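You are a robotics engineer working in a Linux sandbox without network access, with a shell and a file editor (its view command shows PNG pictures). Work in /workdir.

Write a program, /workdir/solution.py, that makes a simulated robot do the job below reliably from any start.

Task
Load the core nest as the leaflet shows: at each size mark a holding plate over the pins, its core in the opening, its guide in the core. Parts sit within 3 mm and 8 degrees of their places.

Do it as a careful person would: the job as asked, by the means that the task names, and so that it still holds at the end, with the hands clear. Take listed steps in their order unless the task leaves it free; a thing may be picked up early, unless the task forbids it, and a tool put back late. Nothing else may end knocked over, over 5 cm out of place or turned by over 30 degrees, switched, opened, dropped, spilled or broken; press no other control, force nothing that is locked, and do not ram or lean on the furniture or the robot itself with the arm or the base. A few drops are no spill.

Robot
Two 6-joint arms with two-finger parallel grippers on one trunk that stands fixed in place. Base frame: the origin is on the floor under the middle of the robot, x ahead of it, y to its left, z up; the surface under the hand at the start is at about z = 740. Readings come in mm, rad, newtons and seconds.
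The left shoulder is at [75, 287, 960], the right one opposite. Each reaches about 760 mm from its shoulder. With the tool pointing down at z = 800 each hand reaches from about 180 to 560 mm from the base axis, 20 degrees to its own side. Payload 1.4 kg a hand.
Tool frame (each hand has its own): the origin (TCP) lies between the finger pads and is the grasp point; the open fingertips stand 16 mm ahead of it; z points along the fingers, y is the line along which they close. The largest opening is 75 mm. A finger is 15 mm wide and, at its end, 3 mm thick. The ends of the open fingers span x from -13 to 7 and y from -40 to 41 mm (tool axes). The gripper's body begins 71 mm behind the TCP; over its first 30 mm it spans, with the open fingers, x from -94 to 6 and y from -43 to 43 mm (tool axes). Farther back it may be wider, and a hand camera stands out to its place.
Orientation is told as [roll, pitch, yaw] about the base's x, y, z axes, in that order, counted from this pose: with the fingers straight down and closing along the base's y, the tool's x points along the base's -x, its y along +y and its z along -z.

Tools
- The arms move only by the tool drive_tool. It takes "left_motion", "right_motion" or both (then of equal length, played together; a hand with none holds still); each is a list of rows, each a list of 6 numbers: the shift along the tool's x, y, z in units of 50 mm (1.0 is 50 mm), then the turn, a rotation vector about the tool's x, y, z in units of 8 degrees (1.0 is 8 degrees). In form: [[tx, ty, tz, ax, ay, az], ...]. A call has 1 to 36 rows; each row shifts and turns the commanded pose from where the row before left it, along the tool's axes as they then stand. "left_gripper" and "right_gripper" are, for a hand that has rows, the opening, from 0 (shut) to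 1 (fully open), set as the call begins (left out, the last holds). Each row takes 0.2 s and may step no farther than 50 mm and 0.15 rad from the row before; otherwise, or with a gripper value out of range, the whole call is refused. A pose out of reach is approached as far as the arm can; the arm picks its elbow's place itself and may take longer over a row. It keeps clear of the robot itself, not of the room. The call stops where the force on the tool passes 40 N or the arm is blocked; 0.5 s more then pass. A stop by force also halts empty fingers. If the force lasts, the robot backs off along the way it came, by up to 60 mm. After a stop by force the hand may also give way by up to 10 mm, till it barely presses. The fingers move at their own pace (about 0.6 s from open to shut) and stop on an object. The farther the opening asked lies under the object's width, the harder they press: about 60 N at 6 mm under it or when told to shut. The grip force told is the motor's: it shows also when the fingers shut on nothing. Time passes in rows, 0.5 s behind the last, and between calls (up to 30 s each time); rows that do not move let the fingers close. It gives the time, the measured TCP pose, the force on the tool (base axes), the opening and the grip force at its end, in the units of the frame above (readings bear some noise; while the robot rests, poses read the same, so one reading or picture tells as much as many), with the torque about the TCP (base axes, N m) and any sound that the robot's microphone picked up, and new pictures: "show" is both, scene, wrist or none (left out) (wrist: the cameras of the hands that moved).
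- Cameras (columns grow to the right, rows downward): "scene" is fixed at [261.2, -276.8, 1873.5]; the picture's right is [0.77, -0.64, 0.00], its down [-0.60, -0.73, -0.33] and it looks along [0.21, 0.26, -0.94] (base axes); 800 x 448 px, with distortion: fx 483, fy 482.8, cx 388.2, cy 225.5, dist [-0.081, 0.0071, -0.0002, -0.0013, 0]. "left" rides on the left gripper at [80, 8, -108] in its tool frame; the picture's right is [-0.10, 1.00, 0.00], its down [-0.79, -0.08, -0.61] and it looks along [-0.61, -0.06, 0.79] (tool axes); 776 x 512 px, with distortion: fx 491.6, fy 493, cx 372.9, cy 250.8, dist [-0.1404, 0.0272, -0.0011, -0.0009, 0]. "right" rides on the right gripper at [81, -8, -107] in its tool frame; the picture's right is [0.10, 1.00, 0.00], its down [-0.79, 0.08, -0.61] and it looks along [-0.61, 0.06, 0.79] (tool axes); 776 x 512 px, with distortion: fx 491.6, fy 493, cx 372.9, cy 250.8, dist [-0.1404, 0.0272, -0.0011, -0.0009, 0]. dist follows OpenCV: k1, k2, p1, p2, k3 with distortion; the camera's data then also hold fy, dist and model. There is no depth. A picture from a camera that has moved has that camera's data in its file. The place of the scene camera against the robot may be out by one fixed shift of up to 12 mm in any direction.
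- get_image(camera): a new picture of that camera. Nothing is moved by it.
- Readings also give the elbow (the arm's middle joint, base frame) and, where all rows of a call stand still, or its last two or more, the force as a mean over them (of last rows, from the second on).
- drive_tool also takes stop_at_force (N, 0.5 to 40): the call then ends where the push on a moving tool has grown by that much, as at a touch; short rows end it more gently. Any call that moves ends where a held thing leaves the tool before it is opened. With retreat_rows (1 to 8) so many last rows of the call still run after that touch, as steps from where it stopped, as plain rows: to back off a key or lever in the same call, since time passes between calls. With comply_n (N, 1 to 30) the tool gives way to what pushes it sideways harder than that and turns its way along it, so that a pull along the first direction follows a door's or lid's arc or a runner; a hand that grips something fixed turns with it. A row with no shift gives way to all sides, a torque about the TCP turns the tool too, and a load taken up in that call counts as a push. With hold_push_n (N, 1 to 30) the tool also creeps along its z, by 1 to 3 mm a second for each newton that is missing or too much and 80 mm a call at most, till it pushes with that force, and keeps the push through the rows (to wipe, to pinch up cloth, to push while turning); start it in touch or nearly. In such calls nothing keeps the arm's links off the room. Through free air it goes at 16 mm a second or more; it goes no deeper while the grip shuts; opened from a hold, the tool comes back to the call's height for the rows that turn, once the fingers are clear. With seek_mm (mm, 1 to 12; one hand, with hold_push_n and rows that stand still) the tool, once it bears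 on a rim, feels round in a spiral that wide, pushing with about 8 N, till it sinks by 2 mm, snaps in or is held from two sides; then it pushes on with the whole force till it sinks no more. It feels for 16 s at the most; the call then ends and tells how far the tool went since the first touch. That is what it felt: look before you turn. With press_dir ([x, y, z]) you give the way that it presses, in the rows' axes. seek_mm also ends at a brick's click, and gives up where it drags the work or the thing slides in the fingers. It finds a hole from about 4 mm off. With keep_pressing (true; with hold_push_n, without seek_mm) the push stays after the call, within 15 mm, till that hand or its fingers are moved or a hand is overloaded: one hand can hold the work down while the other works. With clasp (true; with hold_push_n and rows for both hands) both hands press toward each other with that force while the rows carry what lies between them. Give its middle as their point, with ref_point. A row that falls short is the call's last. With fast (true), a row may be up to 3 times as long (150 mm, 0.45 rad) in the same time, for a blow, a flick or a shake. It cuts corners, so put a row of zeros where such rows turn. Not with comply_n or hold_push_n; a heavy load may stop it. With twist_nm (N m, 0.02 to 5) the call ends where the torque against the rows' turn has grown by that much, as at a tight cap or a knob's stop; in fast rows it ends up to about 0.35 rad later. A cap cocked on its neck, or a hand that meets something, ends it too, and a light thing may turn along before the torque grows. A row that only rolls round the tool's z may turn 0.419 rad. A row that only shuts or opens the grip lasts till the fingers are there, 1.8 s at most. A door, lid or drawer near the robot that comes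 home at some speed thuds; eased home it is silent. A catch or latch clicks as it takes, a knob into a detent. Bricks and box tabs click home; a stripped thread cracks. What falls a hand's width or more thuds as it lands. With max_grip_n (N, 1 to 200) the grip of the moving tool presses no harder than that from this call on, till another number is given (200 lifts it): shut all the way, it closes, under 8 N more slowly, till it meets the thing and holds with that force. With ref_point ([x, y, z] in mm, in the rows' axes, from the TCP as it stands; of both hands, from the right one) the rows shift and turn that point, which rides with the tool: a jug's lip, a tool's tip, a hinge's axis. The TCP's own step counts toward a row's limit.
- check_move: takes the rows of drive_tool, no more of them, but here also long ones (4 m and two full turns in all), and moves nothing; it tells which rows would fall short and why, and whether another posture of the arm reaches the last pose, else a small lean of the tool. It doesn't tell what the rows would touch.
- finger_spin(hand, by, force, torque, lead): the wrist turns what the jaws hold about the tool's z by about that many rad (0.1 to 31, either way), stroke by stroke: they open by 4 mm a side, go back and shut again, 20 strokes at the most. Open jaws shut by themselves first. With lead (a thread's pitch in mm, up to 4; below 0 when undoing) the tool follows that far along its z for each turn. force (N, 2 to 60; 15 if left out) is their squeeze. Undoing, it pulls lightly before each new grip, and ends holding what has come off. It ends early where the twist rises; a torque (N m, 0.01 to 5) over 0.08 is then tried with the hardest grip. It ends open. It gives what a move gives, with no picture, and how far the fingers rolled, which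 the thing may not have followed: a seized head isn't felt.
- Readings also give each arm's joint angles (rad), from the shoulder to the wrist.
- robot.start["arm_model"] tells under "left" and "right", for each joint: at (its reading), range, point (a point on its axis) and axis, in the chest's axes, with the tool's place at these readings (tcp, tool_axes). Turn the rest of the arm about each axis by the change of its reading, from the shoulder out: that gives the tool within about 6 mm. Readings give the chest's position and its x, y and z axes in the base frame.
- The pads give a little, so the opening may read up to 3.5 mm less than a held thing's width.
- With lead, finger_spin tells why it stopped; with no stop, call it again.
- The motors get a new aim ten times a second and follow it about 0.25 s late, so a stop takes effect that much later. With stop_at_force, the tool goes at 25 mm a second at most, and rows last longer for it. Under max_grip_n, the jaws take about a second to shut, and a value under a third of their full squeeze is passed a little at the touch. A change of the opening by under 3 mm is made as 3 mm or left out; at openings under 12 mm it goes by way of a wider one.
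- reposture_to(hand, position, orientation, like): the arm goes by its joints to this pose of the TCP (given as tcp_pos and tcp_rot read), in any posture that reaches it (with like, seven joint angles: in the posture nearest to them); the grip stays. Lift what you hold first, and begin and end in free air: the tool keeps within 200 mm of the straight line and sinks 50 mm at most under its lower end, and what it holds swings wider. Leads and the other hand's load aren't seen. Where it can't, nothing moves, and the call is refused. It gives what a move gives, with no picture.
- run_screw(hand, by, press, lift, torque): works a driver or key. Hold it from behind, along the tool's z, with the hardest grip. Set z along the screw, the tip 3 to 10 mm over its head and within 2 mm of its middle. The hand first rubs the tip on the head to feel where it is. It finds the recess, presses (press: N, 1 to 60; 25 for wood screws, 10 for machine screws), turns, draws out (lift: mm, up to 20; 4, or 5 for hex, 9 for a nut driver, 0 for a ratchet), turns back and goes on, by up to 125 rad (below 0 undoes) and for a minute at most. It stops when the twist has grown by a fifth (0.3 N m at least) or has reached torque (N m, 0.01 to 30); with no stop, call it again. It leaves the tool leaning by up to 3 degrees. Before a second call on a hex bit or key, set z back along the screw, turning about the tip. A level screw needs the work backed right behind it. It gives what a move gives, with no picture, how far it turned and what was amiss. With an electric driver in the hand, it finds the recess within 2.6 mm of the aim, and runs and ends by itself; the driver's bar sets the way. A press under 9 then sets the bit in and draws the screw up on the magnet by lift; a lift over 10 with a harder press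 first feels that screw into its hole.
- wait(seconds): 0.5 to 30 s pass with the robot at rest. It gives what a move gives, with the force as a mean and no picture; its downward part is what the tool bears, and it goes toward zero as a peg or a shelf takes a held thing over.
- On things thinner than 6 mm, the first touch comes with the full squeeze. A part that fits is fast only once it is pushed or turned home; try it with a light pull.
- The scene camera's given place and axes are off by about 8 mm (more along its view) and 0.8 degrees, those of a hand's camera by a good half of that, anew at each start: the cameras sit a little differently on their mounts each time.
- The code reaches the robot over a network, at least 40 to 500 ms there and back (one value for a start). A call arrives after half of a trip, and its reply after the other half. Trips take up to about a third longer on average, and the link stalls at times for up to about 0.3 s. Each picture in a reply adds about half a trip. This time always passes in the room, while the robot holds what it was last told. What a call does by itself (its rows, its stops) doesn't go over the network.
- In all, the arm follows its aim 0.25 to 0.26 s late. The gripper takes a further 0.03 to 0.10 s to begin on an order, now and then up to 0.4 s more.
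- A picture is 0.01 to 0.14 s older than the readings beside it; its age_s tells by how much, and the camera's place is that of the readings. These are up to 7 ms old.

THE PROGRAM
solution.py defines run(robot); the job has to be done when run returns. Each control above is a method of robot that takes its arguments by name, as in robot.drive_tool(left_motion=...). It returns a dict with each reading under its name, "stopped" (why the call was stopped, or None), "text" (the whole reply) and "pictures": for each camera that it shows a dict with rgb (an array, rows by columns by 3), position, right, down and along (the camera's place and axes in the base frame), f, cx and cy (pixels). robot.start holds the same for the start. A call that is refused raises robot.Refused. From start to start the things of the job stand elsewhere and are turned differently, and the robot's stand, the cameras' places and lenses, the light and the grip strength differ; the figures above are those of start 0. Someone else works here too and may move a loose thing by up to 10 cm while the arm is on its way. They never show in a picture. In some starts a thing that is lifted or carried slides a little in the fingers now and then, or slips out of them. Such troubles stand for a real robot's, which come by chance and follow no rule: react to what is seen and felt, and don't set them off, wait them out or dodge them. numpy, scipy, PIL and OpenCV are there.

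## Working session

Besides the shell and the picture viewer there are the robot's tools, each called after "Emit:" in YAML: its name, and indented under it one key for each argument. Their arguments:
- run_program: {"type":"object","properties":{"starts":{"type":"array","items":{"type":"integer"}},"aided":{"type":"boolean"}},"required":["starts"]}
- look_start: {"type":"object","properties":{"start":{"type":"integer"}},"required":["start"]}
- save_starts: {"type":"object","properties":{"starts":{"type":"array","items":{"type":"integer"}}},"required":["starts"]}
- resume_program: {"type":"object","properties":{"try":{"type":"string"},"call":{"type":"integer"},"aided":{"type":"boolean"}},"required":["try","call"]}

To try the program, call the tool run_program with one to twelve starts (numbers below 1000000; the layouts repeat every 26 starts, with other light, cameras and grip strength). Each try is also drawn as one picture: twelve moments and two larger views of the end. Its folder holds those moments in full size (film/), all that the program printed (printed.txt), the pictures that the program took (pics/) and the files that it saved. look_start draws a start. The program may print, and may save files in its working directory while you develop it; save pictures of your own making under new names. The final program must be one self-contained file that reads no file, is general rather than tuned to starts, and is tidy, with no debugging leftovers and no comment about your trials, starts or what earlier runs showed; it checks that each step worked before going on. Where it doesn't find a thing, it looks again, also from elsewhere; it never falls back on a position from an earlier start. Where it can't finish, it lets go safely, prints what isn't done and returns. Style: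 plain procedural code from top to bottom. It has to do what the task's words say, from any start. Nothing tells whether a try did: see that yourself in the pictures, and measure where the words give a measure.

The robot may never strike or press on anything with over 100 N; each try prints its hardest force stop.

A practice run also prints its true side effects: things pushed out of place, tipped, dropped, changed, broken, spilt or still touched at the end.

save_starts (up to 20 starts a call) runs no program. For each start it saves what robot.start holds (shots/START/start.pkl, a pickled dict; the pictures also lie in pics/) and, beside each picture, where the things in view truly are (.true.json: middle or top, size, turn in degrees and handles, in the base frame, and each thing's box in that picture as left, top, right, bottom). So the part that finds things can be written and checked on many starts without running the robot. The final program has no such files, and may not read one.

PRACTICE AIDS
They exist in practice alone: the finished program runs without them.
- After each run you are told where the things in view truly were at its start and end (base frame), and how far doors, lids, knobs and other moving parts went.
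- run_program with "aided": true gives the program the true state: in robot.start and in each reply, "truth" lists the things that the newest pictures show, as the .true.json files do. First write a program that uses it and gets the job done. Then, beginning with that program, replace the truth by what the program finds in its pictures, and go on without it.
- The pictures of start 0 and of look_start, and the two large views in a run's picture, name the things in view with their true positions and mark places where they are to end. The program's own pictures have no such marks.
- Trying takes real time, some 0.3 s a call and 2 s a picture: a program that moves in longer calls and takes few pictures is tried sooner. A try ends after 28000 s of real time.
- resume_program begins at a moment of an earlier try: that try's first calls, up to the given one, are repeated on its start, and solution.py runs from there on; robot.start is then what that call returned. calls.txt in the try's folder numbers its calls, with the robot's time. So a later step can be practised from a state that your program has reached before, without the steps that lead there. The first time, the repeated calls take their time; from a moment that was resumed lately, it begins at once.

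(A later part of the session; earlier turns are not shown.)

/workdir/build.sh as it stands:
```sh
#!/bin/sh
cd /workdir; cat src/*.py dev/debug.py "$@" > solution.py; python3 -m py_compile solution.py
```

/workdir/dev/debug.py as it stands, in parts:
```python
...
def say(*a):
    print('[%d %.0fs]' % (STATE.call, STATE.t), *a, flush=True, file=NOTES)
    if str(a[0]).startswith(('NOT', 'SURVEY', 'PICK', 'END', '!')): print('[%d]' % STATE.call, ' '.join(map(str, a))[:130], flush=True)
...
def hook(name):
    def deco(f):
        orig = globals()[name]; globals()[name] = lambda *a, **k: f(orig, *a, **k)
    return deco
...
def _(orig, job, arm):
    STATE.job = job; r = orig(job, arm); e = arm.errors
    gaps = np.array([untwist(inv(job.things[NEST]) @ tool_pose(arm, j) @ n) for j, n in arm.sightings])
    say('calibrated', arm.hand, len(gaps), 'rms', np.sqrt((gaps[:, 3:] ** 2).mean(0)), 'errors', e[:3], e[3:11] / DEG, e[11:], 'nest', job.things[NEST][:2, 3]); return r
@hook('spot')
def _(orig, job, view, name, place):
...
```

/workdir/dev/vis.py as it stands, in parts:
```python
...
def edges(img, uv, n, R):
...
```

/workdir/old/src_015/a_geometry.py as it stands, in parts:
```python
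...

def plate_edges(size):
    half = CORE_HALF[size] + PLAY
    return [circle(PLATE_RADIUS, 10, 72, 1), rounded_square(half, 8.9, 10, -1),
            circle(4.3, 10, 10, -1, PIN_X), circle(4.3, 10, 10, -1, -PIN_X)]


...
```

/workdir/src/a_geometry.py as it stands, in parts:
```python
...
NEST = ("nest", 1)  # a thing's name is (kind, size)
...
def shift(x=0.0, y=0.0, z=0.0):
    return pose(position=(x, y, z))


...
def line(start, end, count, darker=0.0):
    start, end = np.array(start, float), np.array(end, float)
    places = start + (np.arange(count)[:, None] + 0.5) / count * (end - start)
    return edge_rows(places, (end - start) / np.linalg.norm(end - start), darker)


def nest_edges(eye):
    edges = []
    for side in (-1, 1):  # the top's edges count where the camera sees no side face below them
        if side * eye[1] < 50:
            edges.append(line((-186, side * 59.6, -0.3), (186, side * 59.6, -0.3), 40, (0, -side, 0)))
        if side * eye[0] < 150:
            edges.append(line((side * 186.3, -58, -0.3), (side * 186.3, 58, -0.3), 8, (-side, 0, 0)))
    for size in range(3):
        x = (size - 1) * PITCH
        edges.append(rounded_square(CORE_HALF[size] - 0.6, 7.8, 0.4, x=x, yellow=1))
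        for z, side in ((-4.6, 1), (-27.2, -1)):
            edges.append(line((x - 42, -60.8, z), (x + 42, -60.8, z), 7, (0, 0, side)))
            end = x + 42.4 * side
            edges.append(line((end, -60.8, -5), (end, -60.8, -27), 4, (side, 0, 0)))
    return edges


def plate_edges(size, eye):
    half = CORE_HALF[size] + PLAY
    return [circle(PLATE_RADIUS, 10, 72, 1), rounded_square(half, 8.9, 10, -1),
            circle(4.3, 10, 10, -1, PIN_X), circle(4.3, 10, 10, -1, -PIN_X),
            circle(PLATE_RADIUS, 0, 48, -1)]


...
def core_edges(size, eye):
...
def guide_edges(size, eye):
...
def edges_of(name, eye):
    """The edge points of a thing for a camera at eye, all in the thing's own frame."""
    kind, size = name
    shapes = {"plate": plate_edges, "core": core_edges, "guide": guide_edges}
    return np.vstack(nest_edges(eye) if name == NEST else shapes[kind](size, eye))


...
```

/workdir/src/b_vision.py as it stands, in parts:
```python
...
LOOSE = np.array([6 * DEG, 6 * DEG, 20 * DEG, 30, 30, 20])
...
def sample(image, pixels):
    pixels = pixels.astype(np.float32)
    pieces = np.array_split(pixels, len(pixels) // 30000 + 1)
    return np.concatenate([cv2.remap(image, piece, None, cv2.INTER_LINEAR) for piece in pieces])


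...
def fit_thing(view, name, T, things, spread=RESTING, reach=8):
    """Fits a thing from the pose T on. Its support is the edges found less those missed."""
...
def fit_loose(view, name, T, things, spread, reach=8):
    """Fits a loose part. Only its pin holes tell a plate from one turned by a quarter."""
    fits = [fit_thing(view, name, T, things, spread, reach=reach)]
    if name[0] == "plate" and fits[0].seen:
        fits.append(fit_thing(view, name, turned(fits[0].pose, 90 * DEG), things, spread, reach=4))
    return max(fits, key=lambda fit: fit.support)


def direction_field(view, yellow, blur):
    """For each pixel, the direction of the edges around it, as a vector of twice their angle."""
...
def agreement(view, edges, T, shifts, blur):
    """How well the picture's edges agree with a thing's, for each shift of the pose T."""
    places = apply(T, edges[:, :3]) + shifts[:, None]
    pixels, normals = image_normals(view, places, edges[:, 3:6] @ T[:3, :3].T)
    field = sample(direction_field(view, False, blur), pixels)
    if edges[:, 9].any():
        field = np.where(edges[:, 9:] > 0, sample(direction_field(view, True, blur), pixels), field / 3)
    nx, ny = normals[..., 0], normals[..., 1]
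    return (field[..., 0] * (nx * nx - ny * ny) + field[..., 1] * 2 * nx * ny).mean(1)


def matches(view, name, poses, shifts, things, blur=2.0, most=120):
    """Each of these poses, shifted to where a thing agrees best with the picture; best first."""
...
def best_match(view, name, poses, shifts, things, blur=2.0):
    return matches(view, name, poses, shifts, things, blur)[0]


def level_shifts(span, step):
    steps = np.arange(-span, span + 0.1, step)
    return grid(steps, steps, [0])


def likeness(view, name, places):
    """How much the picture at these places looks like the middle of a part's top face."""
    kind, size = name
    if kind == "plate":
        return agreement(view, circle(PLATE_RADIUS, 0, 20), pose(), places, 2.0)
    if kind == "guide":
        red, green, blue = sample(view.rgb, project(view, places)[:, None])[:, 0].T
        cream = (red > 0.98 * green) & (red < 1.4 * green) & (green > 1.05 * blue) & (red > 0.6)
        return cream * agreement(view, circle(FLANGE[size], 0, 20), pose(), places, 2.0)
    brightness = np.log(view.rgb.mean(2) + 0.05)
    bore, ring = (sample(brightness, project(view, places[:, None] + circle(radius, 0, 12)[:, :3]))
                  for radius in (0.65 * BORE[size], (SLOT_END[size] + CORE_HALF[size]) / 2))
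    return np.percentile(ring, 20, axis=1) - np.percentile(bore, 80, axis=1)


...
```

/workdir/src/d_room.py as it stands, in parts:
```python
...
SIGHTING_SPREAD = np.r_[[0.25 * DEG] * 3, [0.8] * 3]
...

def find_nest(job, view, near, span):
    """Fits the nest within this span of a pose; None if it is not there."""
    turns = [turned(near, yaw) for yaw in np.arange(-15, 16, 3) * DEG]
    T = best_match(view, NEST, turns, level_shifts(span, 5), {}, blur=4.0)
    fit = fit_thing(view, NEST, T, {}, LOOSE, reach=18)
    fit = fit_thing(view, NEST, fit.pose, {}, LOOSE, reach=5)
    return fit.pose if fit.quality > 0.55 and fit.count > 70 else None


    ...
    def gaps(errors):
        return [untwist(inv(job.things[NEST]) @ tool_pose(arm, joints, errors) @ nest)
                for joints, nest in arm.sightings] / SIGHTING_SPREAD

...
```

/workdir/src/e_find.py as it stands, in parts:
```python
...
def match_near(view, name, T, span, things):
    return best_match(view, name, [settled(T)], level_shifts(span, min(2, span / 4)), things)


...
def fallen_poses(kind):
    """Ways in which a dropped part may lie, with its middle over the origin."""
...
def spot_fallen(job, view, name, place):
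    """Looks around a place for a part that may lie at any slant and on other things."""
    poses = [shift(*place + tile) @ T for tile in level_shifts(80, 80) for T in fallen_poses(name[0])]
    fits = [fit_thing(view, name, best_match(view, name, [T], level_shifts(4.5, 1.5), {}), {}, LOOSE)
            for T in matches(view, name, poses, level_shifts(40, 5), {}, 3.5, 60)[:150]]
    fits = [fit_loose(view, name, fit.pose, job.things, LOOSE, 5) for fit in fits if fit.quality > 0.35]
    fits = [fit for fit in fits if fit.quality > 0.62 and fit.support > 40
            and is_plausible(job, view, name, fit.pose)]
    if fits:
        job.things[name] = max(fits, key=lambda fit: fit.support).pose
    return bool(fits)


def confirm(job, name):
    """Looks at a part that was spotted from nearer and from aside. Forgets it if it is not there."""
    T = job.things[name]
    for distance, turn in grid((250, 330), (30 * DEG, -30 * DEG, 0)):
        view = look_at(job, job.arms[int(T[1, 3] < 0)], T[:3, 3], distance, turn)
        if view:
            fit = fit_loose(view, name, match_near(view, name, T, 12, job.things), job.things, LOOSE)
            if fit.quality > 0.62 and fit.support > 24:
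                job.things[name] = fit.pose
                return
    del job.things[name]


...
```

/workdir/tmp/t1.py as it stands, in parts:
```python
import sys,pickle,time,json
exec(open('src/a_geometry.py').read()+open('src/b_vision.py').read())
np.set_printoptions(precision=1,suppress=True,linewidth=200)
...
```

```bash
cd /workdir && python3 - <<'E'
def sub(path, a, b, n=1):
    s=open(path).read(); assert s.count(a)==n,(path,a,s.count(a)); open(path,'w').write(s.replace(a,b))
sub('src/a_geometry.py','''        if side * eye[1] < 50:
            edges.append(line((-186, side * 59.6, -0.3), (186, side * 59.6, -0.3), 40, (0, -side, 0)))
        if side * eye[0] < 150:
            edges.append(line((side * 186.3, -58, -0.3), (side * 186.3, 58, -0.3), 8, (-side, 0, 0)))
''','''        x, y = side * 186.3, side * 59.6
        if side * eye[1] < 50:
            edges.append(line((-186, y, -0.3), (186, y, -0.3), 40, (0, -side, 0)))
        if side * eye[0] < 150:
            edges.append(line((x, -58, -0.3), (x, 58, -0.3), 8, (-side, 0, 0)))
''')
sub('src/a_geometry.py','def plate_edges(size, eye):','def plate_edges(size):')
sub('src/a_geometry.py','''    shapes = {"plate": plate_edges, "core": core_edges, "guide": guide_edges}
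    return np.vstack(nest_edges(eye) if name == NEST else shapes[kind](size, eye))
''','''    if kind == "plate":
        return np.vstack(plate_edges(size))
    if kind == "core":
        return np.vstack(core_edges(size, eye))
    if kind == "guide":
        return np.vstack(guide_edges(size, eye))
    return np.vstack(nest_edges(eye))
''')
sub('src/b_vision.py','''        field = np.where(edges[:, 9:] > 0, sample(direction_field(view, True, blur), pixels), field / 3)
''','''        yellow = sample(direction_field(view, True, blur), pixels)
        field = np.where(edges[:, 9:] > 0, yellow, field / 3)
''')
sub('src/e_find.py','''    poses = [shift(*place + tile) @ T for tile in level_shifts(80, 80) for T in fallen_poses(name[0])]
    fits = [fit_thing(view, name, best_match(view, name, [T], level_shifts(4.5, 1.5), {}), {}, LOOSE)
            for T in matches(view, name, poses, level_shifts(40, 5), {}, 3.5, 60)[:150]]
    fits = [fit_loose(view, name, fit.pose, job.things, LOOSE, 5) for fit in fits if fit.quality > 0.35]
''','''    lying = fallen_poses(name[0])
    poses = [shift(*place + tile) @ T for tile in level_shifts(80, 80) for T in lying]
    poses = matches(view, name, poses, level_shifts(40, 5), {}, 3.5, 60)[:150]
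    poses = [best_match(view, name, [T], level_shifts(4.5, 1.5), {}) for T in poses]
    fits = [fit_thing(view, name, T, {}, LOOSE) for T in poses]
    fits = [fit_loose(view, name, fit.pose, job.things, LOOSE, 5)
            for fit in fits if fit.quality > 0.35]
''')
sub('src/e_find.py','''"""Looks at a part that was spotted from nearer and from aside. Forgets it if it is not there."""''','''"""Looks again, from elsewhere, at a part that was spotted. Forgets it if it is not there."""''')
sub('src/e_find.py','''            fit = fit_loose(view, name, match_near(view, name, T, 12, job.things), job.things, LOOSE)
''','''            near = match_near(view, name, T, 12, job.things)
            fit = fit_loose(view, name, near, job.things, LOOSE)
''')
sub('src/d_room.py','def find_nest(job, view, near, span):','def find_nest(view, near, span):')
sub('src/d_room.py','find_nest(job, view,','find_nest(view,',2)
sub('dev/debug.py',"""'rms', np.sqrt((gaps[:, 3:] ** 2).mean(0)),""","""'worst %.1f' % np.linalg.norm(gaps / SIGHTING_SPREAD, axis=1).max(), 'rms', np.sqrt((gaps[:, 3:] ** 2).mean(0)),""")
s=open('dev/debug.py').read()
s=s.replace("@hook('spot')",'''@hook('add_sighting')
def _(orig, job, arm, view, seen):
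    n = len(arm.sightings); orig(job, arm, view, seen)
    if len(arm.sightings) <= n: say('! sighting dropped', arm.hand, n)
@hook('look')
def _(orig, arm):
    n = STATE.call; v = orig(arm)
    if STATE.call - n > 2: say('waited', STATE.call - n - 1)
    return v
@hook('spot')''')
open('dev/debug.py','w').write(s)
E
./build.sh && awk 'length>100 {print FILENAME":"FNR": "length": "$0}' src/*.py; grep -n "find_nest" src/*.py dev/*.py; cat tmp/t4.py; OMP_NUM_THREADS=1 timeout 300 python3 tmp/t4.py 0 | tail -15
```

```text
src/d_room.py:142:def find_nest(view, near, span):
src/d_room.py:175:            seen = view and find_nest(view, flat(place, -90 * DEG), 130)
src/d_room.py:202:        seen = find_nest(view, nest, 25 if arm.sightings else 75)
exec(open('/workdir/dev/lib.py').read())
sys.path.insert(0,'tmp'); from lay import truth
SH={11:-100,15:-100,2:-50,6:-50,7:-50,19:-50,13:50,18:50,10:100,23:100,12:200}
def world(i):
    rb=SimpleNamespace(start=pickle.load(open(f'shots/{i}/start.pkl','rb')))
    job=SimpleNamespace(arms=[make_arm(rb,h) for h in HANDS],things={NEST:flat((503+50*(i in(18,19)),-28+SH.get(i,0),780),-90*DEG)})
    for n,t in truth(i).items():
        w=n.split()
        if w[0] in SIZES: job.things[(w[-1],SIZES.index(w[0]))]=flat((*t['centre'][:2],t['foot_top_z'][0]),t['yaw']*DEG)
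    for k,sg in ((0,-1),(1,1)): job.arms[k].keep_off=np.array([270,job.things[NEST][1,3]+sg*450])
    return job
if __name__=='__main__':
  for i in (map(int,sys.argv[1:]) if sys.argv[1:] else range(26)):
    job=world(i); out=[]; t=time.time()
    for k in KINDS:
        for s in range(3):
            n=(k,s); txt=k[0]+str(s)+':'
            for step in range(7):
                p=choose_transfer(job,n,36*DEG)
                if p is None and k=='core':
                    d=plan_drag(job,n)
                    if d:
                        txt+='D%d/%d>'%(round(np.arccos(-d.hook[2,2])/DEG),round(np.arctan2(*-d.way[1::-1])/DEG)); job.things[n]=shift(*d.way*.85)@job.things[n]; continue
                p=p or choose_transfer(job,n,56*DEG)
                if p is None: txt+='NONE'; break
                txt+='%s%d'%(p.arm.hand[0],round(p.lean/DEG)); job.things[n]=p.end
                if p.seating: break
                txt+='>'
            job.things[n]=seat_of(job,n); out.append(txt)
    print(i,' '.join(out),'%.0fs'%(time.time()-t),flush=True)
0 p0:l0 p1:l20 p2:l0>r0 c0:r0>l0 c1:r32>r16 c2:D60/-1>D45/-1>r36>r0 g0:r0>l0 g1:r20 g2:r0 9s
```

Emit:
run_program:
  starts: [69,63,79,80,81,86,87,88,90,94,96,97]

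```text
start 69: the program ran to its end; ended at 824 s after 528 calls; force stops 0; side effects: none; picture: runs/025_start69/film.png
truly, at the start (base frame, mm): small bore holding plate middle [464.0, 283.0, 773.0], turned -78.0 degrees; small square core middle [498.0, -449.0, 753.0], turned 108.0 degrees; small bore guide middle [281.0, -469.0, 762.0], turned 62.0 degrees; medium bore holding plate middle [477.0, 431.0, 773.0], turned -100.0 degrees; medium square core middle [554.0, -303.0, 753.0], turned 108.0 degrees; medium bore guide middle [345.0, -203.0, 762.0], turned -154.0 degrees; large bore holding plate middle [580.0, 325.0, 773.0], turned -76.0 degrees; large square core middle [633.0, -362.0, 753.0], turned 2.0 degrees; large bore guide middle [566.0, -380.0, 762.0], turned -82.0 degrees; coil keeper middle [505.0, -665.0, 749.0], turned -90.0 degrees; blue coil middle [505.0, -765.0, 750.0], turned 16.0 degrees
truly, at the end (base frame, mm): small bore holding plate middle [502.0, 99.0, 787.0], turned -90.0 degrees; small square core middle [502.0, 100.0, 795.0], turned 0.0 degrees; small bore guide middle [503.0, 100.0, 810.0], turned 9.0 degrees; medium bore holding plate middle [502.0, -25.0, 787.0], turned -90.0 degrees; medium square core middle [502.0, -25.0, 795.0], turned 90.0 degrees; medium bore guide middle [502.0, -25.0, 810.0], turned -139.0 degrees; large bore holding plate middle [502.0, -151.0, 787.0], turned -90.0 degrees; large square core middle [502.0, -151.0, 795.0], turned 90.0 degrees; large bore guide middle [502.0, -150.0, 810.0], turned -66.0 degrees; coil keeper middle [505.0, -665.0, 749.0], turned -90.0 degrees; blue coil middle [505.0, -765.0, 750.0], turned 16.0 degrees; red coil middle [605.0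, -670.0, 750.0], turned 16.0 degrees
[528] END cpu 30

start 63: the program ran to its end; ended at 974 s after 586 calls; force stops 0; side effects: none; picture: runs/025_start63/film.png
truly, at the start (base frame, mm): small bore holding plate middle [464.0, 183.0, 773.0], turned -78.0 degrees; small square core middle [501.0, -567.0, 753.0], turned 22.0 degrees; small bore guide middle [282.0, -603.0, 762.0], turned -118.0 degrees; medium bore holding plate middle [485.0, 325.0, 773.0], turned -97.0 degrees; medium square core middle [622.0, -447.0, 753.0], turned 7.0 degrees; medium bore guide middle [526.0, -396.0, 762.0], turned -54.0 degrees; large bore holding plate middle [581.0, 259.0, 773.0], turned -79.0 degrees; large square core middle [739.0, -476.0, 753.0], turned -56.0 degrees; large bore guide middle [324.0, -474.0, 762.0], turned 165.0 degrees
truly, at the end (base frame, mm): small bore holding plate middle [502.0, 0.0, 787.0], turned -90.0 degrees; small square core middle [502.0, 0.0, 795.0], turned 90.0 degrees; small bore guide middle [502.0, 0.0, 810.0], turned -31.0 degrees; medium bore holding plate middle [502.0, -126.0, 787.0], turned 90.0 degrees; medium square core middle [502.0, -126.0, 795.0], turned 89.0 degrees; medium bore guide middle [502.0, -125.0, 810.0], turned 156.0 degrees; large bore holding plate middle [502.0, -251.0, 787.0], turned -90.0 degrees; large square core middle [502.0, -251.0, 795.0], turned 90.0 degrees; large bore guide middle [501.0, -251.0, 810.0], turned -74.0 degrees; coil keeper middle [505.0, -765.0, 749.0], turned -90.0 degrees; blue coil middle [505.0, -865.0, 750.0], turned 16.0 degrees; red coil middle [605.0, -770.0, 750.0], turned 16.0 degrees
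[257] NOTE drive_tool ['stopped in row 8 (right hand): the held thing left the tool; the commanded pose is now the measured one']
[257] ! mishap right ('core', 0) 0.0 stopped in row 8 (right hand): the held thing left the tool; the commanded pose is now the measured
[586] END cpu 33

start 79: the program ran to its end; ended at 1092 s after 566 calls; force stops 0; side effects: none; picture: runs/025_start79/film.png
truly, at the start (base frame, mm): small bore holding plate middle [464.0, 283.0, 773.0], turned -78.0 degrees; small square core middle [625.0, -494.0, 753.0], turned 84.0 degrees; small bore guide middle [432.0, -507.0, 762.0], turned -20.0 degrees; medium bore holding plate middle [492.0, 413.0, 773.0], turned -96.0 degrees; medium square core middle [541.0, -340.0, 753.0], turned -96.0 degrees; medium bore guide middle [369.0, -181.0, 762.0], turned -45.0 degrees; large bore holding plate middle [578.0, 336.0, 773.0], turned -42.0 degrees; large square core middle [693.0, -328.0, 753.0], turned 44.0 degrees; large bore guide middle [395.0, -253.0, 762.0], turned 139.0 degrees; coil keeper middle [505.0, -665.0, 749.0], turned -90.0 degrees; blue coil middle [505.0, -765.0, 750.0], turned 16.0 degrees
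truly, at the end (base frame, mm): small bore holding plate middle [502.0, 99.0, 787.0], turned -90.0 degrees; small square core middle [503.0, 100.0, 795.0], turned -90.0 degrees; small bore guide middle [503.0, 100.0, 810.0], turned -34.0 degrees; medium bore holding plate middle [502.0, -25.0, 787.0], turned -90.0 degrees; medium square core middle [502.0, -25.0, 795.0], turned -90.0 degrees; medium bore guide middle [502.0, -25.0, 810.0], turned -29.0 degrees; large bore holding plate middle [502.0, -150.0, 787.0], turned -90.0 degrees; large square core middle [502.0, -151.0, 795.0], turned 180.0 degrees; large bore guide middle [502.0, -150.0, 810.0], turned 81.0 degrees; coil keeper middle [505.0, -665.0, 749.0], turned -90.0 degrees; blue coil middle [505.0, -765.0, 750.0], turned 16.0 degrees
[323] NOT SEEN ('core', 2) 14 q 0.08/144
[566] END cpu 35

start 80: the program ran to its end; ended at 853 s after 540 calls; force stops 0; side effects: none; picture: runs/025_start80/film.png
truly, at the start (base frame, mm): small bore holding plate middle [464.0, 233.0, 773.0], turned -78.0 degrees; small square core middle [554.0, -562.0, 753.0], turned 66.0 degrees; small bore guide middle [327.0, -427.0, 762.0], turned 15.0 degrees; medium bore holding plate middle [464.0, 367.0, 773.0], turned -110.0 degrees; medium square core middle [584.0, -340.0, 753.0], turned -68.0 degrees; medium bore guide middle [454.0, -346.0, 762.0], turned -162.0 degrees; large bore holding plate middle [571.0, 310.0, 773.0], turned -67.0 degrees; large square core middle [596.0, -445.0, 753.0], turned 102.0 degrees; large bore guide middle [455.0, -444.0, 762.0], turned -123.0 degrees
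truly, at the end (base frame, mm): small bore holding plate middle [502.0, 50.0, 787.0], turned -90.0 degrees; small square core middle [503.0, 50.0, 795.0], turned -90.0 degrees; small bore guide middle [503.0, 50.0, 810.0], turned 147.0 degrees; medium bore holding plate middle [502.0, -76.0, 787.0], turned 90.0 degrees; medium square core middle [502.0, -76.0, 795.0], turned -90.0 degrees; medium bore guide middle [502.0, -75.0, 810.0], turned -179.0 degrees; large bore holding plate middle [502.0, -200.0, 787.0], turned 90.0 degrees; large square core middle [502.0, -200.0, 795.0], turned 1.0 degrees; large bore guide middle [502.0, -199.0, 810.0], turned -107.0 degrees; coil keeper middle [505.0, -715.0, 749.0], turned -90.0 degrees; blue coil middle [505.0, -815.0, 750.0], turned 16.0 degrees; red coil middle [605.0, -720.0, 750.0], turned 16.0 degrees
[106] NOT LOWERED 20 q 0.69/122 q 0.66/71 base [-1.7 -1.3 -0.8] end [ 1.  -0.4 15.2] F [1.4, -1.6, 4.5]
[540] END cpu 29

start 81: the program ran to its end; ended at 947 s after 572 calls; force stops 0; side effects: none; picture: runs/025_start81/film.png
truly, at the start (base frame, mm): small bore holding plate middle [464.0, 283.0, 773.0], turned -78.0 degrees; small square core middle [624.0, -467.0, 753.0], turned -140.0 degrees; small bore guide middle [499.0, -491.0, 762.0], turned -46.0 degrees; medium bore holding plate middle [495.0, 426.0, 773.0], turned -129.0 degrees; medium square core middle [563.0, -306.0, 753.0], turned -157.0 degrees; medium bore guide middle [411.0, -314.0, 762.0], turned -117.0 degrees; large bore holding plate middle [583.0, 372.0, 773.0], turned -66.0 degrees; large square core middle [684.0, -389.0, 753.0], turned -8.0 degrees; large bore guide middle [545.0, -417.0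, 762.0], turned 61.0 degrees; coil keeper middle [505.0, -665.0, 749.0], turned -90.0 degrees
truly, at the end (base frame, mm): small bore holding plate middle [503.0, 100.0, 787.0], turned -90.0 degrees; small square core middle [503.0, 100.0, 795.0], turned -90.0 degrees; small bore guide middle [503.0, 100.0, 810.0], turned 167.0 degrees; medium bore holding plate middle [502.0, -25.0, 787.0], turned -90.0 degrees; medium square core middle [503.0, -25.0, 795.0], turned 180.0 degrees; medium bore guide middle [502.0, -25.0, 810.0], turned -89.0 degrees; large bore holding plate middle [502.0, -151.0, 787.0], turned -90.0 degrees; large square core middle [502.0, -151.0, 795.0], turned 90.0 degrees; large bore guide middle [502.0, -151.0, 810.0], turned -101.0 degrees; coil keeper middle [505.0, -665.0, 749.0], turned -90.0 degrees
[104] NOT LOWERED 20 q 0.86/122 q 0.73/52 base [ 0.5 -1.3  0.5] end [ 0.9  0.2 16.5] F [-0.5, -1.9, 0.1]
[572] END cpu 35

start 86: the program ran to its end; ended at 868 s after 541 calls; force stops 0; side effects: none; picture: runs/025_start86/film.png
truly, at the start (base frame, mm): small bore holding plate middle [464.0, 283.0, 773.0], turned -78.0 degrees; small square core middle [670.0, -522.0, 753.0], turned 101.0 degrees; small bore guide middle [419.0, -525.0, 762.0], turned -101.0 degrees; medium bore holding plate middle [458.0, 419.0, 773.0], turned -106.0 degrees; medium square core middle [525.0, -312.0, 753.0], turned -73.0 degrees; medium bore guide middle [327.0, -192.0, 762.0], turned 164.0 degrees; large bore holding plate middle [560.0, 382.0, 773.0], turned -26.0 degrees; large square core middle [615.0, -374.0, 753.0], turned 81.0 degrees; large bore guide middle [380.0, -261.0, 762.0], turned -79.0 degrees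; coil keeper middle [505.0, -665.0, 749.0], turned -90.0 degrees
truly, at the end (base frame, mm): small bore holding plate middle [502.0, 99.0, 787.0], turned -90.0 degrees; small square core middle [502.0, 100.0, 795.0], turned -90.0 degrees; small bore guide middle [503.0, 100.0, 810.0], turned -25.0 degrees; medium bore holding plate middle [502.0, -26.0, 787.0], turned -90.0 degrees; medium square core middle [503.0, -25.0, 795.0], turned -90.0 degrees; medium bore guide middle [503.0, -25.0, 810.0], turned 166.0 degrees; large bore holding plate middle [502.0, -150.0, 787.0], turned -90.0 degrees; large square core middle [502.0, -150.0, 795.0], turned 180.0 degrees; large bore guide middle [503.0, -151.0, 810.0], turned 27.0 degrees; coil keeper middle [505.0, -665.0, 749.0], turned -90.0 degrees; blue coil middle [505.0, -765.0, 750.0], turned 16.0 degrees; red coil middle [605.0, -670.0, 750.0], turned 16.0 degrees
[133] NOT SEEN ('plate', 2) 20 q 0.06/147
[133] PICK FAILED 36.2
[175] NOTE drive_tool ['stopped in row 5 (right hand): the held thing left the tool; the commanded pose is now the measured one']
[175] ! mishap right ('plate', 2) 0.0 stopped in row 5 (right hand): the held thing left the tool; the commanded pose is now the measure
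[541] END cpu 30

start 87: the program ran to its end; ended at 1074 s after 565 calls; force stops 0; side effects: none; picture: runs/025_start87/film.png
truly, at the start (base frame, mm): small bore holding plate middle [464.0, 283.0, 773.0], turned -78.0 degrees; small square core middle [566.0, -475.0, 753.0], turned -4.0 degrees; small bore guide middle [443.0, -377.0, 762.0], turned -145.0 degrees; medium bore holding plate middle [511.0, 443.0, 773.0], turned -112.0 degrees; medium square core middle [564.0, -291.0, 753.0], turned 120.0 degrees; medium bore guide middle [383.0, -354.0, 762.0], turned -160.0 degrees; large bore holding plate middle [580.0, 357.0, 773.0], turned -67.0 degrees; large square core middle [724.0, -343.0, 753.0], turned -39.0 degrees; large bore guide middle [615.0, -398.0, 762.0], turned -36.0 degrees; coil keeper middle [505.0, -665.0, 749.0], turned -90.0 degrees
truly, at the end (base frame, mm): small bore holding plate middle [502.0, 99.0, 787.0], turned -90.0 degrees; small square core middle [503.0, 100.0, 795.0], turned 0.0 degrees; small bore guide middle [503.0, 100.0, 810.0], turned -25.0 degrees; medium bore holding plate middle [502.0, -25.0, 787.0], turned 90.0 degrees; medium square core middle [503.0, -25.0, 795.0], turned 90.0 degrees; medium bore guide middle [503.0, -26.0, 810.0], turned -117.0 degrees; large bore holding plate middle [502.0, -150.0, 787.0], turned -90.0 degrees; large square core middle [503.0, -151.0, 795.0], turned 0.0 degrees; large bore guide middle [503.0, -151.0, 810.0], turned -82.0 degrees; coil keeper middle [505.0, -665.0, 749.0], turned -90.0 degrees; blue coil middle [505.0, -765.0, 750.0], turned 16.0 degrees; red coil middle [605.0, -670.0, 750.0], turned 16.0 degrees
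[565] END cpu 31

start 88: the program ran to its end; ended at 1021 s after 569 calls; force stops 0; side effects: none; picture: runs/025_start88/film.png
truly, at the start (base frame, mm): small bore holding plate middle [431.0, 342.0, 773.0], turned -92.0 degrees; small square core middle [442.0, -341.0, 753.0], turned -1.0 degrees; small bore guide middle [333.0, -417.0, 762.0], turned -25.0 degrees; medium bore holding plate middle [461.0, 524.0, 773.0], turned -124.0 degrees; medium square core middle [564.0, -240.0, 753.0], turned -130.0 degrees; medium bore guide middle [456.0, -226.0, 762.0], turned 172.0 degrees; large bore holding plate middle [606.0, 471.0, 773.0], turned -58.0 degrees; large square core middle [665.0, -256.0, 753.0], turned 171.0 degrees; large bore guide middle [339.0, -246.0, 762.0], turned 162.0 degrees; coil keeper middle [505.0, -565.0, 749.0], turned -90.0 degrees; blue coil middle [505.0, -665.0, 750.0], turned 16.0 degrees; red coil middle [605.0, -570.0, 750.0], turned 16.0 degrees; red coil middle [490.0, -750.0, 750.0], turned -30.0 degrees
truly, at the end (base frame, mm): small bore holding plate middle [502.0, 199.0, 787.0], turned 90.0 degrees; small square core middle [502.0, 200.0, 795.0], turned 0.0 degrees; small bore guide middle [502.0, 200.0, 810.0], turned 50.0 degrees; medium bore holding plate middle [502.0, 74.0, 787.0], turned 90.0 degrees; medium square core middle [502.0, 75.0, 795.0], turned 0.0 degrees; medium bore guide middle [503.0, 75.0, 810.0], turned 20.0 degrees; large bore holding plate middle [502.0, -50.0, 787.0], turned -90.0 degrees; large square core middle [503.0, -51.0, 795.0], turned 180.0 degrees; large bore guide middle [502.0, -50.0, 810.0], turned -63.0 degrees; coil keeper middle [505.0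, -565.0, 749.0], turned -90.0 degrees; blue coil middle [505.0, -665.0, 750.0], turned 16.0 degrees; red coil middle [605.0, -570.0, 750.0], turned 16.0 degrees
[149] NOT SEEN ('plate', 2) 20 q 0.01/148
[149] PICK FAILED 36.0
[569] END cpu 35

start 90: the program ran to its end; ended at 1148 s after 692 calls; force stops 0; side effects: none; picture: runs/025_start90/film.png
truly, at the start (base frame, mm): small bore holding plate middle [464.0, 483.0, 773.0], turned -78.0 degrees; small square core middle [492.0, -98.0, 753.0], turned 52.0 degrees; small bore guide middle [392.0, -179.0, 762.0], turned 38.0 degrees; medium bore holding plate middle [486.0, 611.0, 773.0], turned -92.0 degrees; medium square core middle [585.0, -98.0, 753.0], turned -93.0 degrees; medium bore guide middle [291.0, 98.0, 762.0], turned -100.0 degrees; large bore holding plate middle [585.0, 517.0, 773.0], turned -60.0 degrees; large square core middle [695.0, -195.0, 753.0], turned 20.0 degrees; large bore guide middle [544.0, -197.0, 762.0], turned 165.0 degrees; coil keeper middle [505.0, -465.0, 749.0], turned -90.0 degrees; blue coil middle [505.0, -565.0, 750.0], turned 16.0 degrees; red coil middle [490.0, -650.0, 750.0], turned -30.0 degrees; red coil middle [605.0, -470.0, 750.0], turned 16.0 degrees; yellow coil middle [595.0, -550.0, 750.0], turned 39.0 degrees; yellow coil middle [585.0, -635.0, 750.0], turned -30.0 degrees
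truly, at the end (base frame, mm): small bore holding plate middle [503.0, 300.0, 787.0], turned -90.0 degrees; small square core middle [503.0, 299.0, 795.0], turned -90.0 degrees; small bore guide middle [502.0, 299.0, 810.0], turned 50.0 degrees; medium bore holding plate middle [502.0, 175.0, 787.0], turned -90.0 degrees; medium square core middle [503.0, 175.0, 795.0], turned -90.0 degrees; medium bore guide middle [503.0, 175.0, 810.0], turned 3.0 degrees; large bore holding plate middle [502.0, 50.0, 787.0], turned 91.0 degrees; large square core middle [502.0, 50.0, 795.0], turned -179.0 degrees; large bore guide middle [502.0, 50.0, 810.0], turned -139.0 degrees; coil keeper middle [505.0, -465.0, 749.0], turned -90.0 degrees; blue coil middle [505.0, -565.0, 750.0], turned 16.0 degrees; red coil middle [605.0, -470.0, 750.0], turned 16.0 degrees
[274] NOT LOWERED 20 q 0.74/125 q 0.76/45 base [ 4.8 -1.4  2.5] end [ 0.8 -0.4 15.4] F [2.0, -2.9, 4.1]
[338] NOTE drive_tool ['stopped in row 8 (left hand): the held thing left the tool; the commanded pose is now the measured one']
[338] ! mishap left ('core', 0) 31.8 stopped in row 8 (left hand): the held thing left the tool; the commanded pose is now the measured 
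[692] END cpu 39

start 94: the program ran to its end; ended at 1170 s after 578 calls; force stops 0; side effects: none; picture: runs/025_start94/film.png
truly, at the start (base frame, mm): small bore holding plate middle [464.0, 283.0, 773.0], turned -78.0 degrees; small square core middle [580.0, -414.0, 753.0], turned 11.0 degrees; small bore guide middle [507.0, -510.0, 762.0], turned 150.0 degrees; medium bore holding plate middle [476.0, 430.0, 773.0], turned -128.0 degrees; medium square core middle [660.0, -353.0, 753.0], turned -81.0 degrees; medium bore guide middle [355.0, -232.0, 762.0], turned 104.0 degrees; large bore holding plate middle [595.0, 317.0, 773.0], turned -60.0 degrees; large square core middle [752.0, -405.0, 753.0], turned 116.0 degrees; coil keeper middle [505.0, -665.0, 749.0], turned -90.0 degrees
truly, at the end (base frame, mm): small bore holding plate middle [502.0, 99.0, 787.0], turned -90.0 degrees; small square core middle [503.0, 100.0, 795.0], turned 0.0 degrees; small bore guide middle [503.0, 100.0, 810.0], turned -166.0 degrees; medium bore holding plate middle [502.0, -25.0, 787.0], turned 90.0 degrees; medium square core middle [502.0, -26.0, 795.0], turned -90.0 degrees; medium bore guide middle [502.0, -25.0, 810.0], turned 110.0 degrees; large bore holding plate middle [502.0, -151.0, 787.0], turned -90.0 degrees; large square core middle [503.0, -151.0, 795.0], turned -180.0 degrees; large bore guide middle [503.0, -151.0, 810.0], turned 23.0 degrees; coil keeper middle [505.0, -665.0, 749.0], turned -90.0 degrees; blue coil middle [505.0, -765.0, 750.0], turned 16.0 degrees; red coil middle [605.0, -670.0, 750.0], turned 16.0 degrees
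[578] END cpu 33

start 96: the program ran to its end; ended at 878 s after 560 calls; force stops 0; side effects: none; picture: runs/025_start96/film.png
truly, at the start (base frame, mm): small bore holding plate middle [514.0, 333.0, 773.0], turned -78.0 degrees; small square core middle [649.0, -259.0, 753.0], turned 100.0 degrees; small bore guide middle [393.0, -391.0, 762.0], turned 126.0 degrees; medium bore holding plate middle [535.0, 467.0, 773.0], turned -110.0 degrees; medium square core middle [450.0, -231.0, 753.0], turned 1.0 degrees; medium bore guide middle [343.0, -282.0, 762.0], turned -83.0 degrees; large bore holding plate middle [625.0, 388.0, 773.0], turned -84.0 degrees; large square core middle [727.0, -372.0, 753.0], turned -123.0 degrees; large bore guide middle [542.0, -312.0, 762.0], turned 127.0 degrees; coil keeper middle [555.0, -615.0, 749.0], turned -90.0 degrees
truly, at the end (base frame, mm): small bore holding plate middle [553.0, 150.0, 787.0], turned -90.0 degrees; small square core middle [553.0, 150.0, 795.0], turned -180.0 degrees; small bore guide middle [552.0, 151.0, 810.0], turned -164.0 degrees; medium bore holding plate middle [552.0, 25.0, 787.0], turned -90.0 degrees; medium square core middle [553.0, 25.0, 795.0], turned 0.0 degrees; medium bore guide middle [553.0, 25.0, 810.0], turned -102.0 degrees; large bore holding plate middle [552.0, -100.0, 787.0], turned -90.0 degrees; large square core middle [553.0, -100.0, 795.0], turned 180.0 degrees; large bore guide middle [553.0, -100.0, 810.0], turned 153.0 degrees; coil keeper middle [555.0, -615.0, 749.0], turned -90.0 degrees; blue coil middle [555.0, -715.0, 750.0], turned 16.0 degrees
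[560] END cpu 33

start 97: the program ran to its end; ended at 989 s after 628 calls; force stops 0; side effects: none; picture: runs/025_start97/film.png
truly, at the start (base frame, mm): small bore holding plate middle [514.0, 233.0, 773.0], turned -78.0 degrees; small square core middle [602.0, -500.0, 753.0], turned -23.0 degrees; small bore guide middle [422.0, -468.0, 762.0], turned 131.0 degrees; medium bore holding plate middle [514.0, 367.0, 773.0], turned -110.0 degrees; medium square core middle [553.0, -332.0, 753.0], turned 88.0 degrees; medium bore guide middle [440.0, -197.0, 762.0], turned 177.0 degrees; large bore holding plate middle [667.0, 345.0, 773.0], turned -100.0 degrees; large square core middle [639.0, -385.0, 753.0], turned 112.0 degrees; large bore guide middle [512.0, -403.0, 762.0], turned -141.0 degrees
truly, at the end (base frame, mm): small bore holding plate middle [552.0, 49.0, 787.0], turned -90.0 degrees; small square core middle [552.0, 50.0, 795.0], turned 90.0 degrees; small bore guide middle [552.0, 50.0, 810.0], turned 143.0 degrees; medium bore holding plate middle [552.0, -75.0, 787.0], turned 90.0 degrees; medium square core middle [553.0, -75.0, 795.0], turned 90.0 degrees; medium bore guide middle [552.0, -75.0, 810.0], turned -170.0 degrees; large bore holding plate middle [552.0, -200.0, 787.0], turned -90.0 degrees; large square core middle [553.0, -200.0, 795.0], turned 0.0 degrees; large bore guide middle [552.0, -200.0, 810.0], turned -96.0 degrees; coil keeper middle [555.0, -715.0, 749.0], turned -90.0 degrees; blue coil middle [555.0, -815.0, 750.0], turned 16.0 degrees
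[137] NOTE drive_tool ['stopped in row 9 (right hand): the held thing left the tool; the commanded pose is now the measured one']
[137] ! mishap right ('plate', 1) 0.0 stopped in row 9 (right hand): the held thing left the tool; the commanded pose is now the measure
[195] NOT SEEN ('plate', 2) 20 q 0.11/103
[195] PICK FAILED 36.9
[277] NOTE drive_tool ['stopped in row 9 (right hand): the held thing left the tool; the commanded pose is now the measured one']
[277] ! mishap right ('core', 0) 4.8 stopped in row 9 (right hand): the held thing left the tool; the commanded pose is now the measured
[328] NOTE drive_tool ['stopped in row 9 (left hand): the held thing left the tool; the commanded pose is now the measured one']
[328] ! mishap left ('core', 0) 0.0 stopped in row 9 (left hand): the held thing left the tool; the commanded pose is now the measured o
[628] END cpu 43
```

```bash
cd /workdir; cp solution.py old/sol_025.py; cp -r src old/src_025; grep -h calibrated runs/025_*/notes.txt | cut -c1-80; grep -h waited runs/025_*/notes.txt | awk '{print $4}' | sort | uniq -c; grep -c "sighting dropped" runs/025_*/notes.txt | tr '\n' ' '; echo; cat runs/025_*/notes.txt | grep -E " lowered " | awk '{print $4}' | sort -n | uniq -c | tr '\n' ';'; echo; grep -A1 -h "NOT LOWERED" runs/025_*/notes.txt | cut -c1-330; grep -h -E "HELD|not at seat|NOT SEATED" runs/025_*/notes.txt | cut -c1-160
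```

```text
[35 69s] calibrated left 6 worst 2.3 rms [0.5 0.2 0.9] errors [4.2 5.5 2.1] [-0.
[55 111s] calibrated right 6 worst 2.0 rms [0.4 0.5 0.7] errors [ 6.1  9.5 -0.6]
[32 54s] calibrated left 6 worst 4.4 rms [1.5 1.  0.7] errors [-37.5  11.2   3.2
[53 96s] calibrated right 6 worst 2.6 rms [0.9 0.5 0.6] errors [-2.7 14.8  2.4] 
[32 69s] calibrated left 6 worst 2.0 rms [0.3 0.2 0.9] errors [-17.1  -3.3   3.7
[51 117s] calibrated right 6 worst 2.5 rms [0.3 0.6 0.7] errors [ 3.7 -4.4  1.4]
[31 60s] calibrated left 6 worst 3.0 rms [0.3 0.4 1.2] errors [-3.4 10.7  2.6] [
[51 100s] calibrated right 6 worst 2.5 rms [0.3 0.1 1. ] errors [-17.5   6.2   1
[32 59s] calibrated left 6 worst 2.2 rms [0.5 0.4 0.6] errors [ 12.9 -40.1   1.7
[51 104s] calibrated right 6 worst 1.9 rms [0.5 0.2 0.8] errors [  3.  -43.6   2
[31 58s] calibrated left 6 worst 2.2 rms [0.6 0.4 0.9] errors [ 0.  -7.2  2.3] [
[51 99s] calibrated right 6 worst 2.0 rms [0.8 0.5 0.5] errors [ 3.2 -7.4  1.8] 
[32 66s] calibrated left 6 worst 2.6 rms [0.3 0.6 1. ] errors [ 12.7 -18.8   2.2
[52 115s] calibrated right 6 worst 1.8 rms [0.4 0.3 0.7] errors [  1.3 -18.9   2
[31 63s] calibrated left 6 worst 2.5 rms [0.5 0.2 1. ] errors [8.2 6.  2.5] [-1.
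[52 108s] calibrated right 6 worst 2.3 rms [0.6 0.7 0.5] errors [ 7.1 11.5  0.1]
[42 88s] calibrated left 6 worst 1.9 rms [0.4 0.4 0.7] errors [13.6  8.9  4.1] [
[61 125s] calibrated right 6 worst 2.3 rms [0.4 0.8 0.8] errors [-2.8 20.9 -0.4]
[32 71s] calibrated left 6 worst 3.3 rms [0.3 0.3 1.3] errors [-4.2 17.2  2.2] [
[53 124s] calibrated right 6 worst 1.8 rms [0.4 0.3 0.7] errors [ 4.8 17.4  2.3]
[31 58s] calibrated left 6 worst 3.6 rms [0.7 0.2 1.2] errors [11.  48.2  2.6] [
[50 100s] calibrated right 6 worst 3.0 rms [0.9 0.5 0.5] errors [33.  46.7  3.8]
[33 62s] calibrated left 6 worst 3.0 rms [1.  0.3 0.8] errors [-26.   26.1   3. 
[53 104s] calibrated right 6 worst 2.3 rms [0.8 0.7 0.7] errors [-4.9 31.8  6.1]
    164 2
      1 3
runs/025_start63/notes.txt:0 runs/025_start69/notes.txt:0 runs/025_start79/notes.txt:0 runs/025_start80/notes.txt:0 runs/025_start81/notes.txt:0 runs/025_start86/notes.txt:0 runs/025_start87/notes.txt:0 runs/025_start88/notes.txt:0 runs/025_start90/notes.txt:0 runs/025_start94/notes.txt:0 runs/025_start96/notes.txt:0 runs/025_start97/notes.txt:0 
      1 5;      1 6;     20 7;     21 8;     19 9;     13 10;     14 11;     10 12;      4 13;      2 14;      1 15;      1 16;      1 17;
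[106 172s] NOT LOWERED 20 q 0.69/122 q 0.66/71 base [-1.7 -1.3 -0.8] end [ 1.  -0.4 15.2] F [1.4, -1.6, 4.5]
[106 172s]      path 0.5,-2.5,8 -0.9,-1.3,5 -0.6,-1.9,4 1.0,-1.0,4 1.0,-1.0,3 1.2,-0.6,3 1.0,-0.3,3 0.8,-0.5,3 1.0,-0.6,2 0.8,-0.6,1 1.0,-0.3,1 0.4,-1.3,1 0.9,-0.6,1 0.9,-0.6,1 0.8,-0.5,1 0.7,-0.8,1 0.8,-0.6,1 1.0,-0.5,0 1.1,-0.4,0 1.0,-0.4,0
--
[104 178s] NOT LOWERED 20 q 0.86/122 q 0.73/52 base [ 0.5 -1.3  0.5] end [ 0.9  0.2 16.5] F [-0.5, -1.9, 0.1]
[104 178s]      path -1.1,0.5,8 -0.7,1.2,7 -0.9,-0.2,7 0.5,-0.2,8 2.6,-1.8,6 2.6,-1.8,4 2.7,-1.5,3 2.7,-1.2,3 2.1,-1.0,2 2.0,-1.1,2 2.2,-0.7,2 2.0,-0.8,2 1.9,-0.7,2 1.8,-0.9,2 1.8,-0.7,2 1.5,-0.5,2 1.4,-0.5,2 1.1,0.0,3 1.1,-0.3,2 0.9,0.2,2
--
[274 471s] NOT LOWERED 20 q 0.74/125 q 0.76/45 base [ 4.8 -1.4  2.5] end [ 0.8 -0.4 15.4] F [2.0, -2.9, 4.1]
[274 471s]      path 3.5,-3.8,13 0.4,-1.1,5 0.1,-0.4,3 1.4,-1.7,2 1.7,-1.3,2 1.4,-0.7,2 1.4,-0.8,1 1.3,-0.7,2 1.5,-0.9,1 1.5,-0.9,1 1.4,-0.8,1 1.3,-0.9,1 1.2,-0.9,1 1.2,-0.8,1 1.0,-0.5,1 1.0,-0.6,1 1.1,-0.5,0 1.0,-0.3,1 1.0,-0.5,0 0.8,-0.4,0
[142 251s] HELD SHIFTED [-0.3  0.   4.3] [-0.9 -0.2 -0.6] q 0.83/122
[263 449s] not at seat ('core', 0) [0. 0. 0.] tilt 0.0 q 0.00/0 q 0.00/0
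[283 481s] HELD SHIFTED [1.5 0.1 5.4] [-0.5 -2.5 -0. ] q 0.73/116
[381 641s] not at seat ('core', 2) [0. 0. 0.] tilt 0.0 q 0.00/0 q 0.00/0
[398 679s] not at seat ('core', 2) [ 0.8 -0.2  0.8] tilt 0.2 q 0.00/9 q 0.78/27
[124 207s] HELD SHIFTED [0.1 0.3 8.7] [-2.8 -0.2 -0.4] q 0.84/121
[185 307s] HELD SHIFTED [ 0.9  0.6 10. ] [-3.5 -0.4 -0.1] q 0.86/121
[426 674s] HELD SHIFTED [-1.4  0.1  3.7] [-0.5  2.7  0. ] q 0.68/63
[184 368s] HELD SHIFTED [1.2 0.  3.4] [-0.8  0.1  0.3] q 0.86/133
[326 632s] not at seat ('core', 2) [0. 0. 0.] tilt 0.0 q 0.00/0 q 0.00/0
[343 677s] not at seat ('core', 2) [0. 0. 0.] tilt 0.0 q 0.00/0 q 0.00/0
[358 718s] not at seat ('core', 2) [-3.8  6.1  0. ] tilt 0.0 q 0.00/0 q 0.00/19
[460 906s] HELD SHIFTED [-2.  -0.2  5.1] [-0.8  2.7 -0. ] q 0.67/61
[495 968s] HELD SHIFTED [-0.2 -0.   2. ] [ 1.2  3.1 -0.4] q 0.63/78
[507 797s] HELD SHIFTED [ 3.1  0.1 -0.6] [-1.2  1.6  0. ] q 0.63/71
[358 601s] not at seat ('core', 2) [0. 0. 0.] tilt 0.0 q 0.00/0 q 0.00/12
[440 719s] HELD SHIFTED [-1.9 -0.5 -1.7] [ 0.1 -3.9  0. ] q 0.68/62
[136 232s] not at seat ('plate', 2) [0. 0. 0.] tilt 0.0 q 0.00/0 q 0.00/0
[181 310s] not at seat ('plate', 2) [ 1.8  7.  -0. ] tilt 0.4 q 0.13/68 q 0.99/81
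[229 389s] not at seat ('core', 0) [0. 0. 0.] tilt 0.0 q 0.00/0 q 0.00/0
[406 654s] HELD SHIFTED [-1.2 -0.2 -2.6] [-0.3 -4.4 -0. ] q 0.66/65
[320 618s] not at seat ('core', 2) [0. 0. 0.] tilt 0.0 q 0.00/0 q 0.00/10
[336 661s] not at seat ('core', 2) [-5.7 -0.3  0.5] tilt 0.4 q 0.14/29 q 0.79/52
[152 284s] not at seat ('plate', 2) [0. 0. 0.] tilt 0.0 q 0.00/0 q 0.00/0
[433 776s] HELD SHIFTED [-0.9 -0.3  3.4] [-0.3  2.6  0. ] q 0.65/66
[223 406s] HELD SHIFTED [4.2 0.6 8.2] [-2.7  1.   2.7] q 0.93/145
[345 588s] not at seat ('core', 0) [0. 0. 0.] tilt 0.0 q 0.00/0 q 0.00/0
[460 783s] not at seat ('core', 2) [0. 0. 0.] tilt 0.0 q 0.00/0 q 0.00/0
[564 953s] HELD SHIFTED [-1.3  0.   3.3] [-0.2  2.9  0. ] q 0.67/67
[360 739s] not at seat ('core', 2) [0. 0. 0.] tilt 0.0 q 0.00/0 q 0.00/0
[377 782s] not at seat ('core', 2) [0. 0. 0.] tilt 0.0 q 0.00/0 q 0.00/0
[327 534s] not at seat ('core', 2) [0. 0. 0.] tilt 0.0 q 0.00/0 q 0.00/0
[144 250s] not at seat ('plate', 1) [0. 0. 0.] tilt 0.3 q 0.00/0 q 0.83/47
[165 288s] HELD SHIFTED [ 0.5 -0.4  8.1] [ 3.2 -0.1  0.1] q 0.64/121
[198 341s] not at seat ('plate', 2) [0. 0. 0.] tilt 0.0 q 0.00/0 q 0.00/0
[220 378s] HELD SHIFTED [ 1.6 -0.2  5.1] [ 2.1  0.1 -0.5] q 0.79/143
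[283 476s] not at seat ('core', 0) [0. 0. 0.] tilt 0.0 q 0.00/0 q 0.00/0
[299 501s] HELD SHIFTED [ 2.4 -0.1  3.6] [-0.6  0.1  0.2] q 0.83/116
[334 561s] not at seat ('core', 0) [-5.4  5.4 -0.1] tilt 0.3 q 0.13/117 q 0.71/140
[352 587s] HELD SHIFTED [ 1.6 -0.   3.6] [ 0.1 -0.8  0.2] q 0.85/136
```

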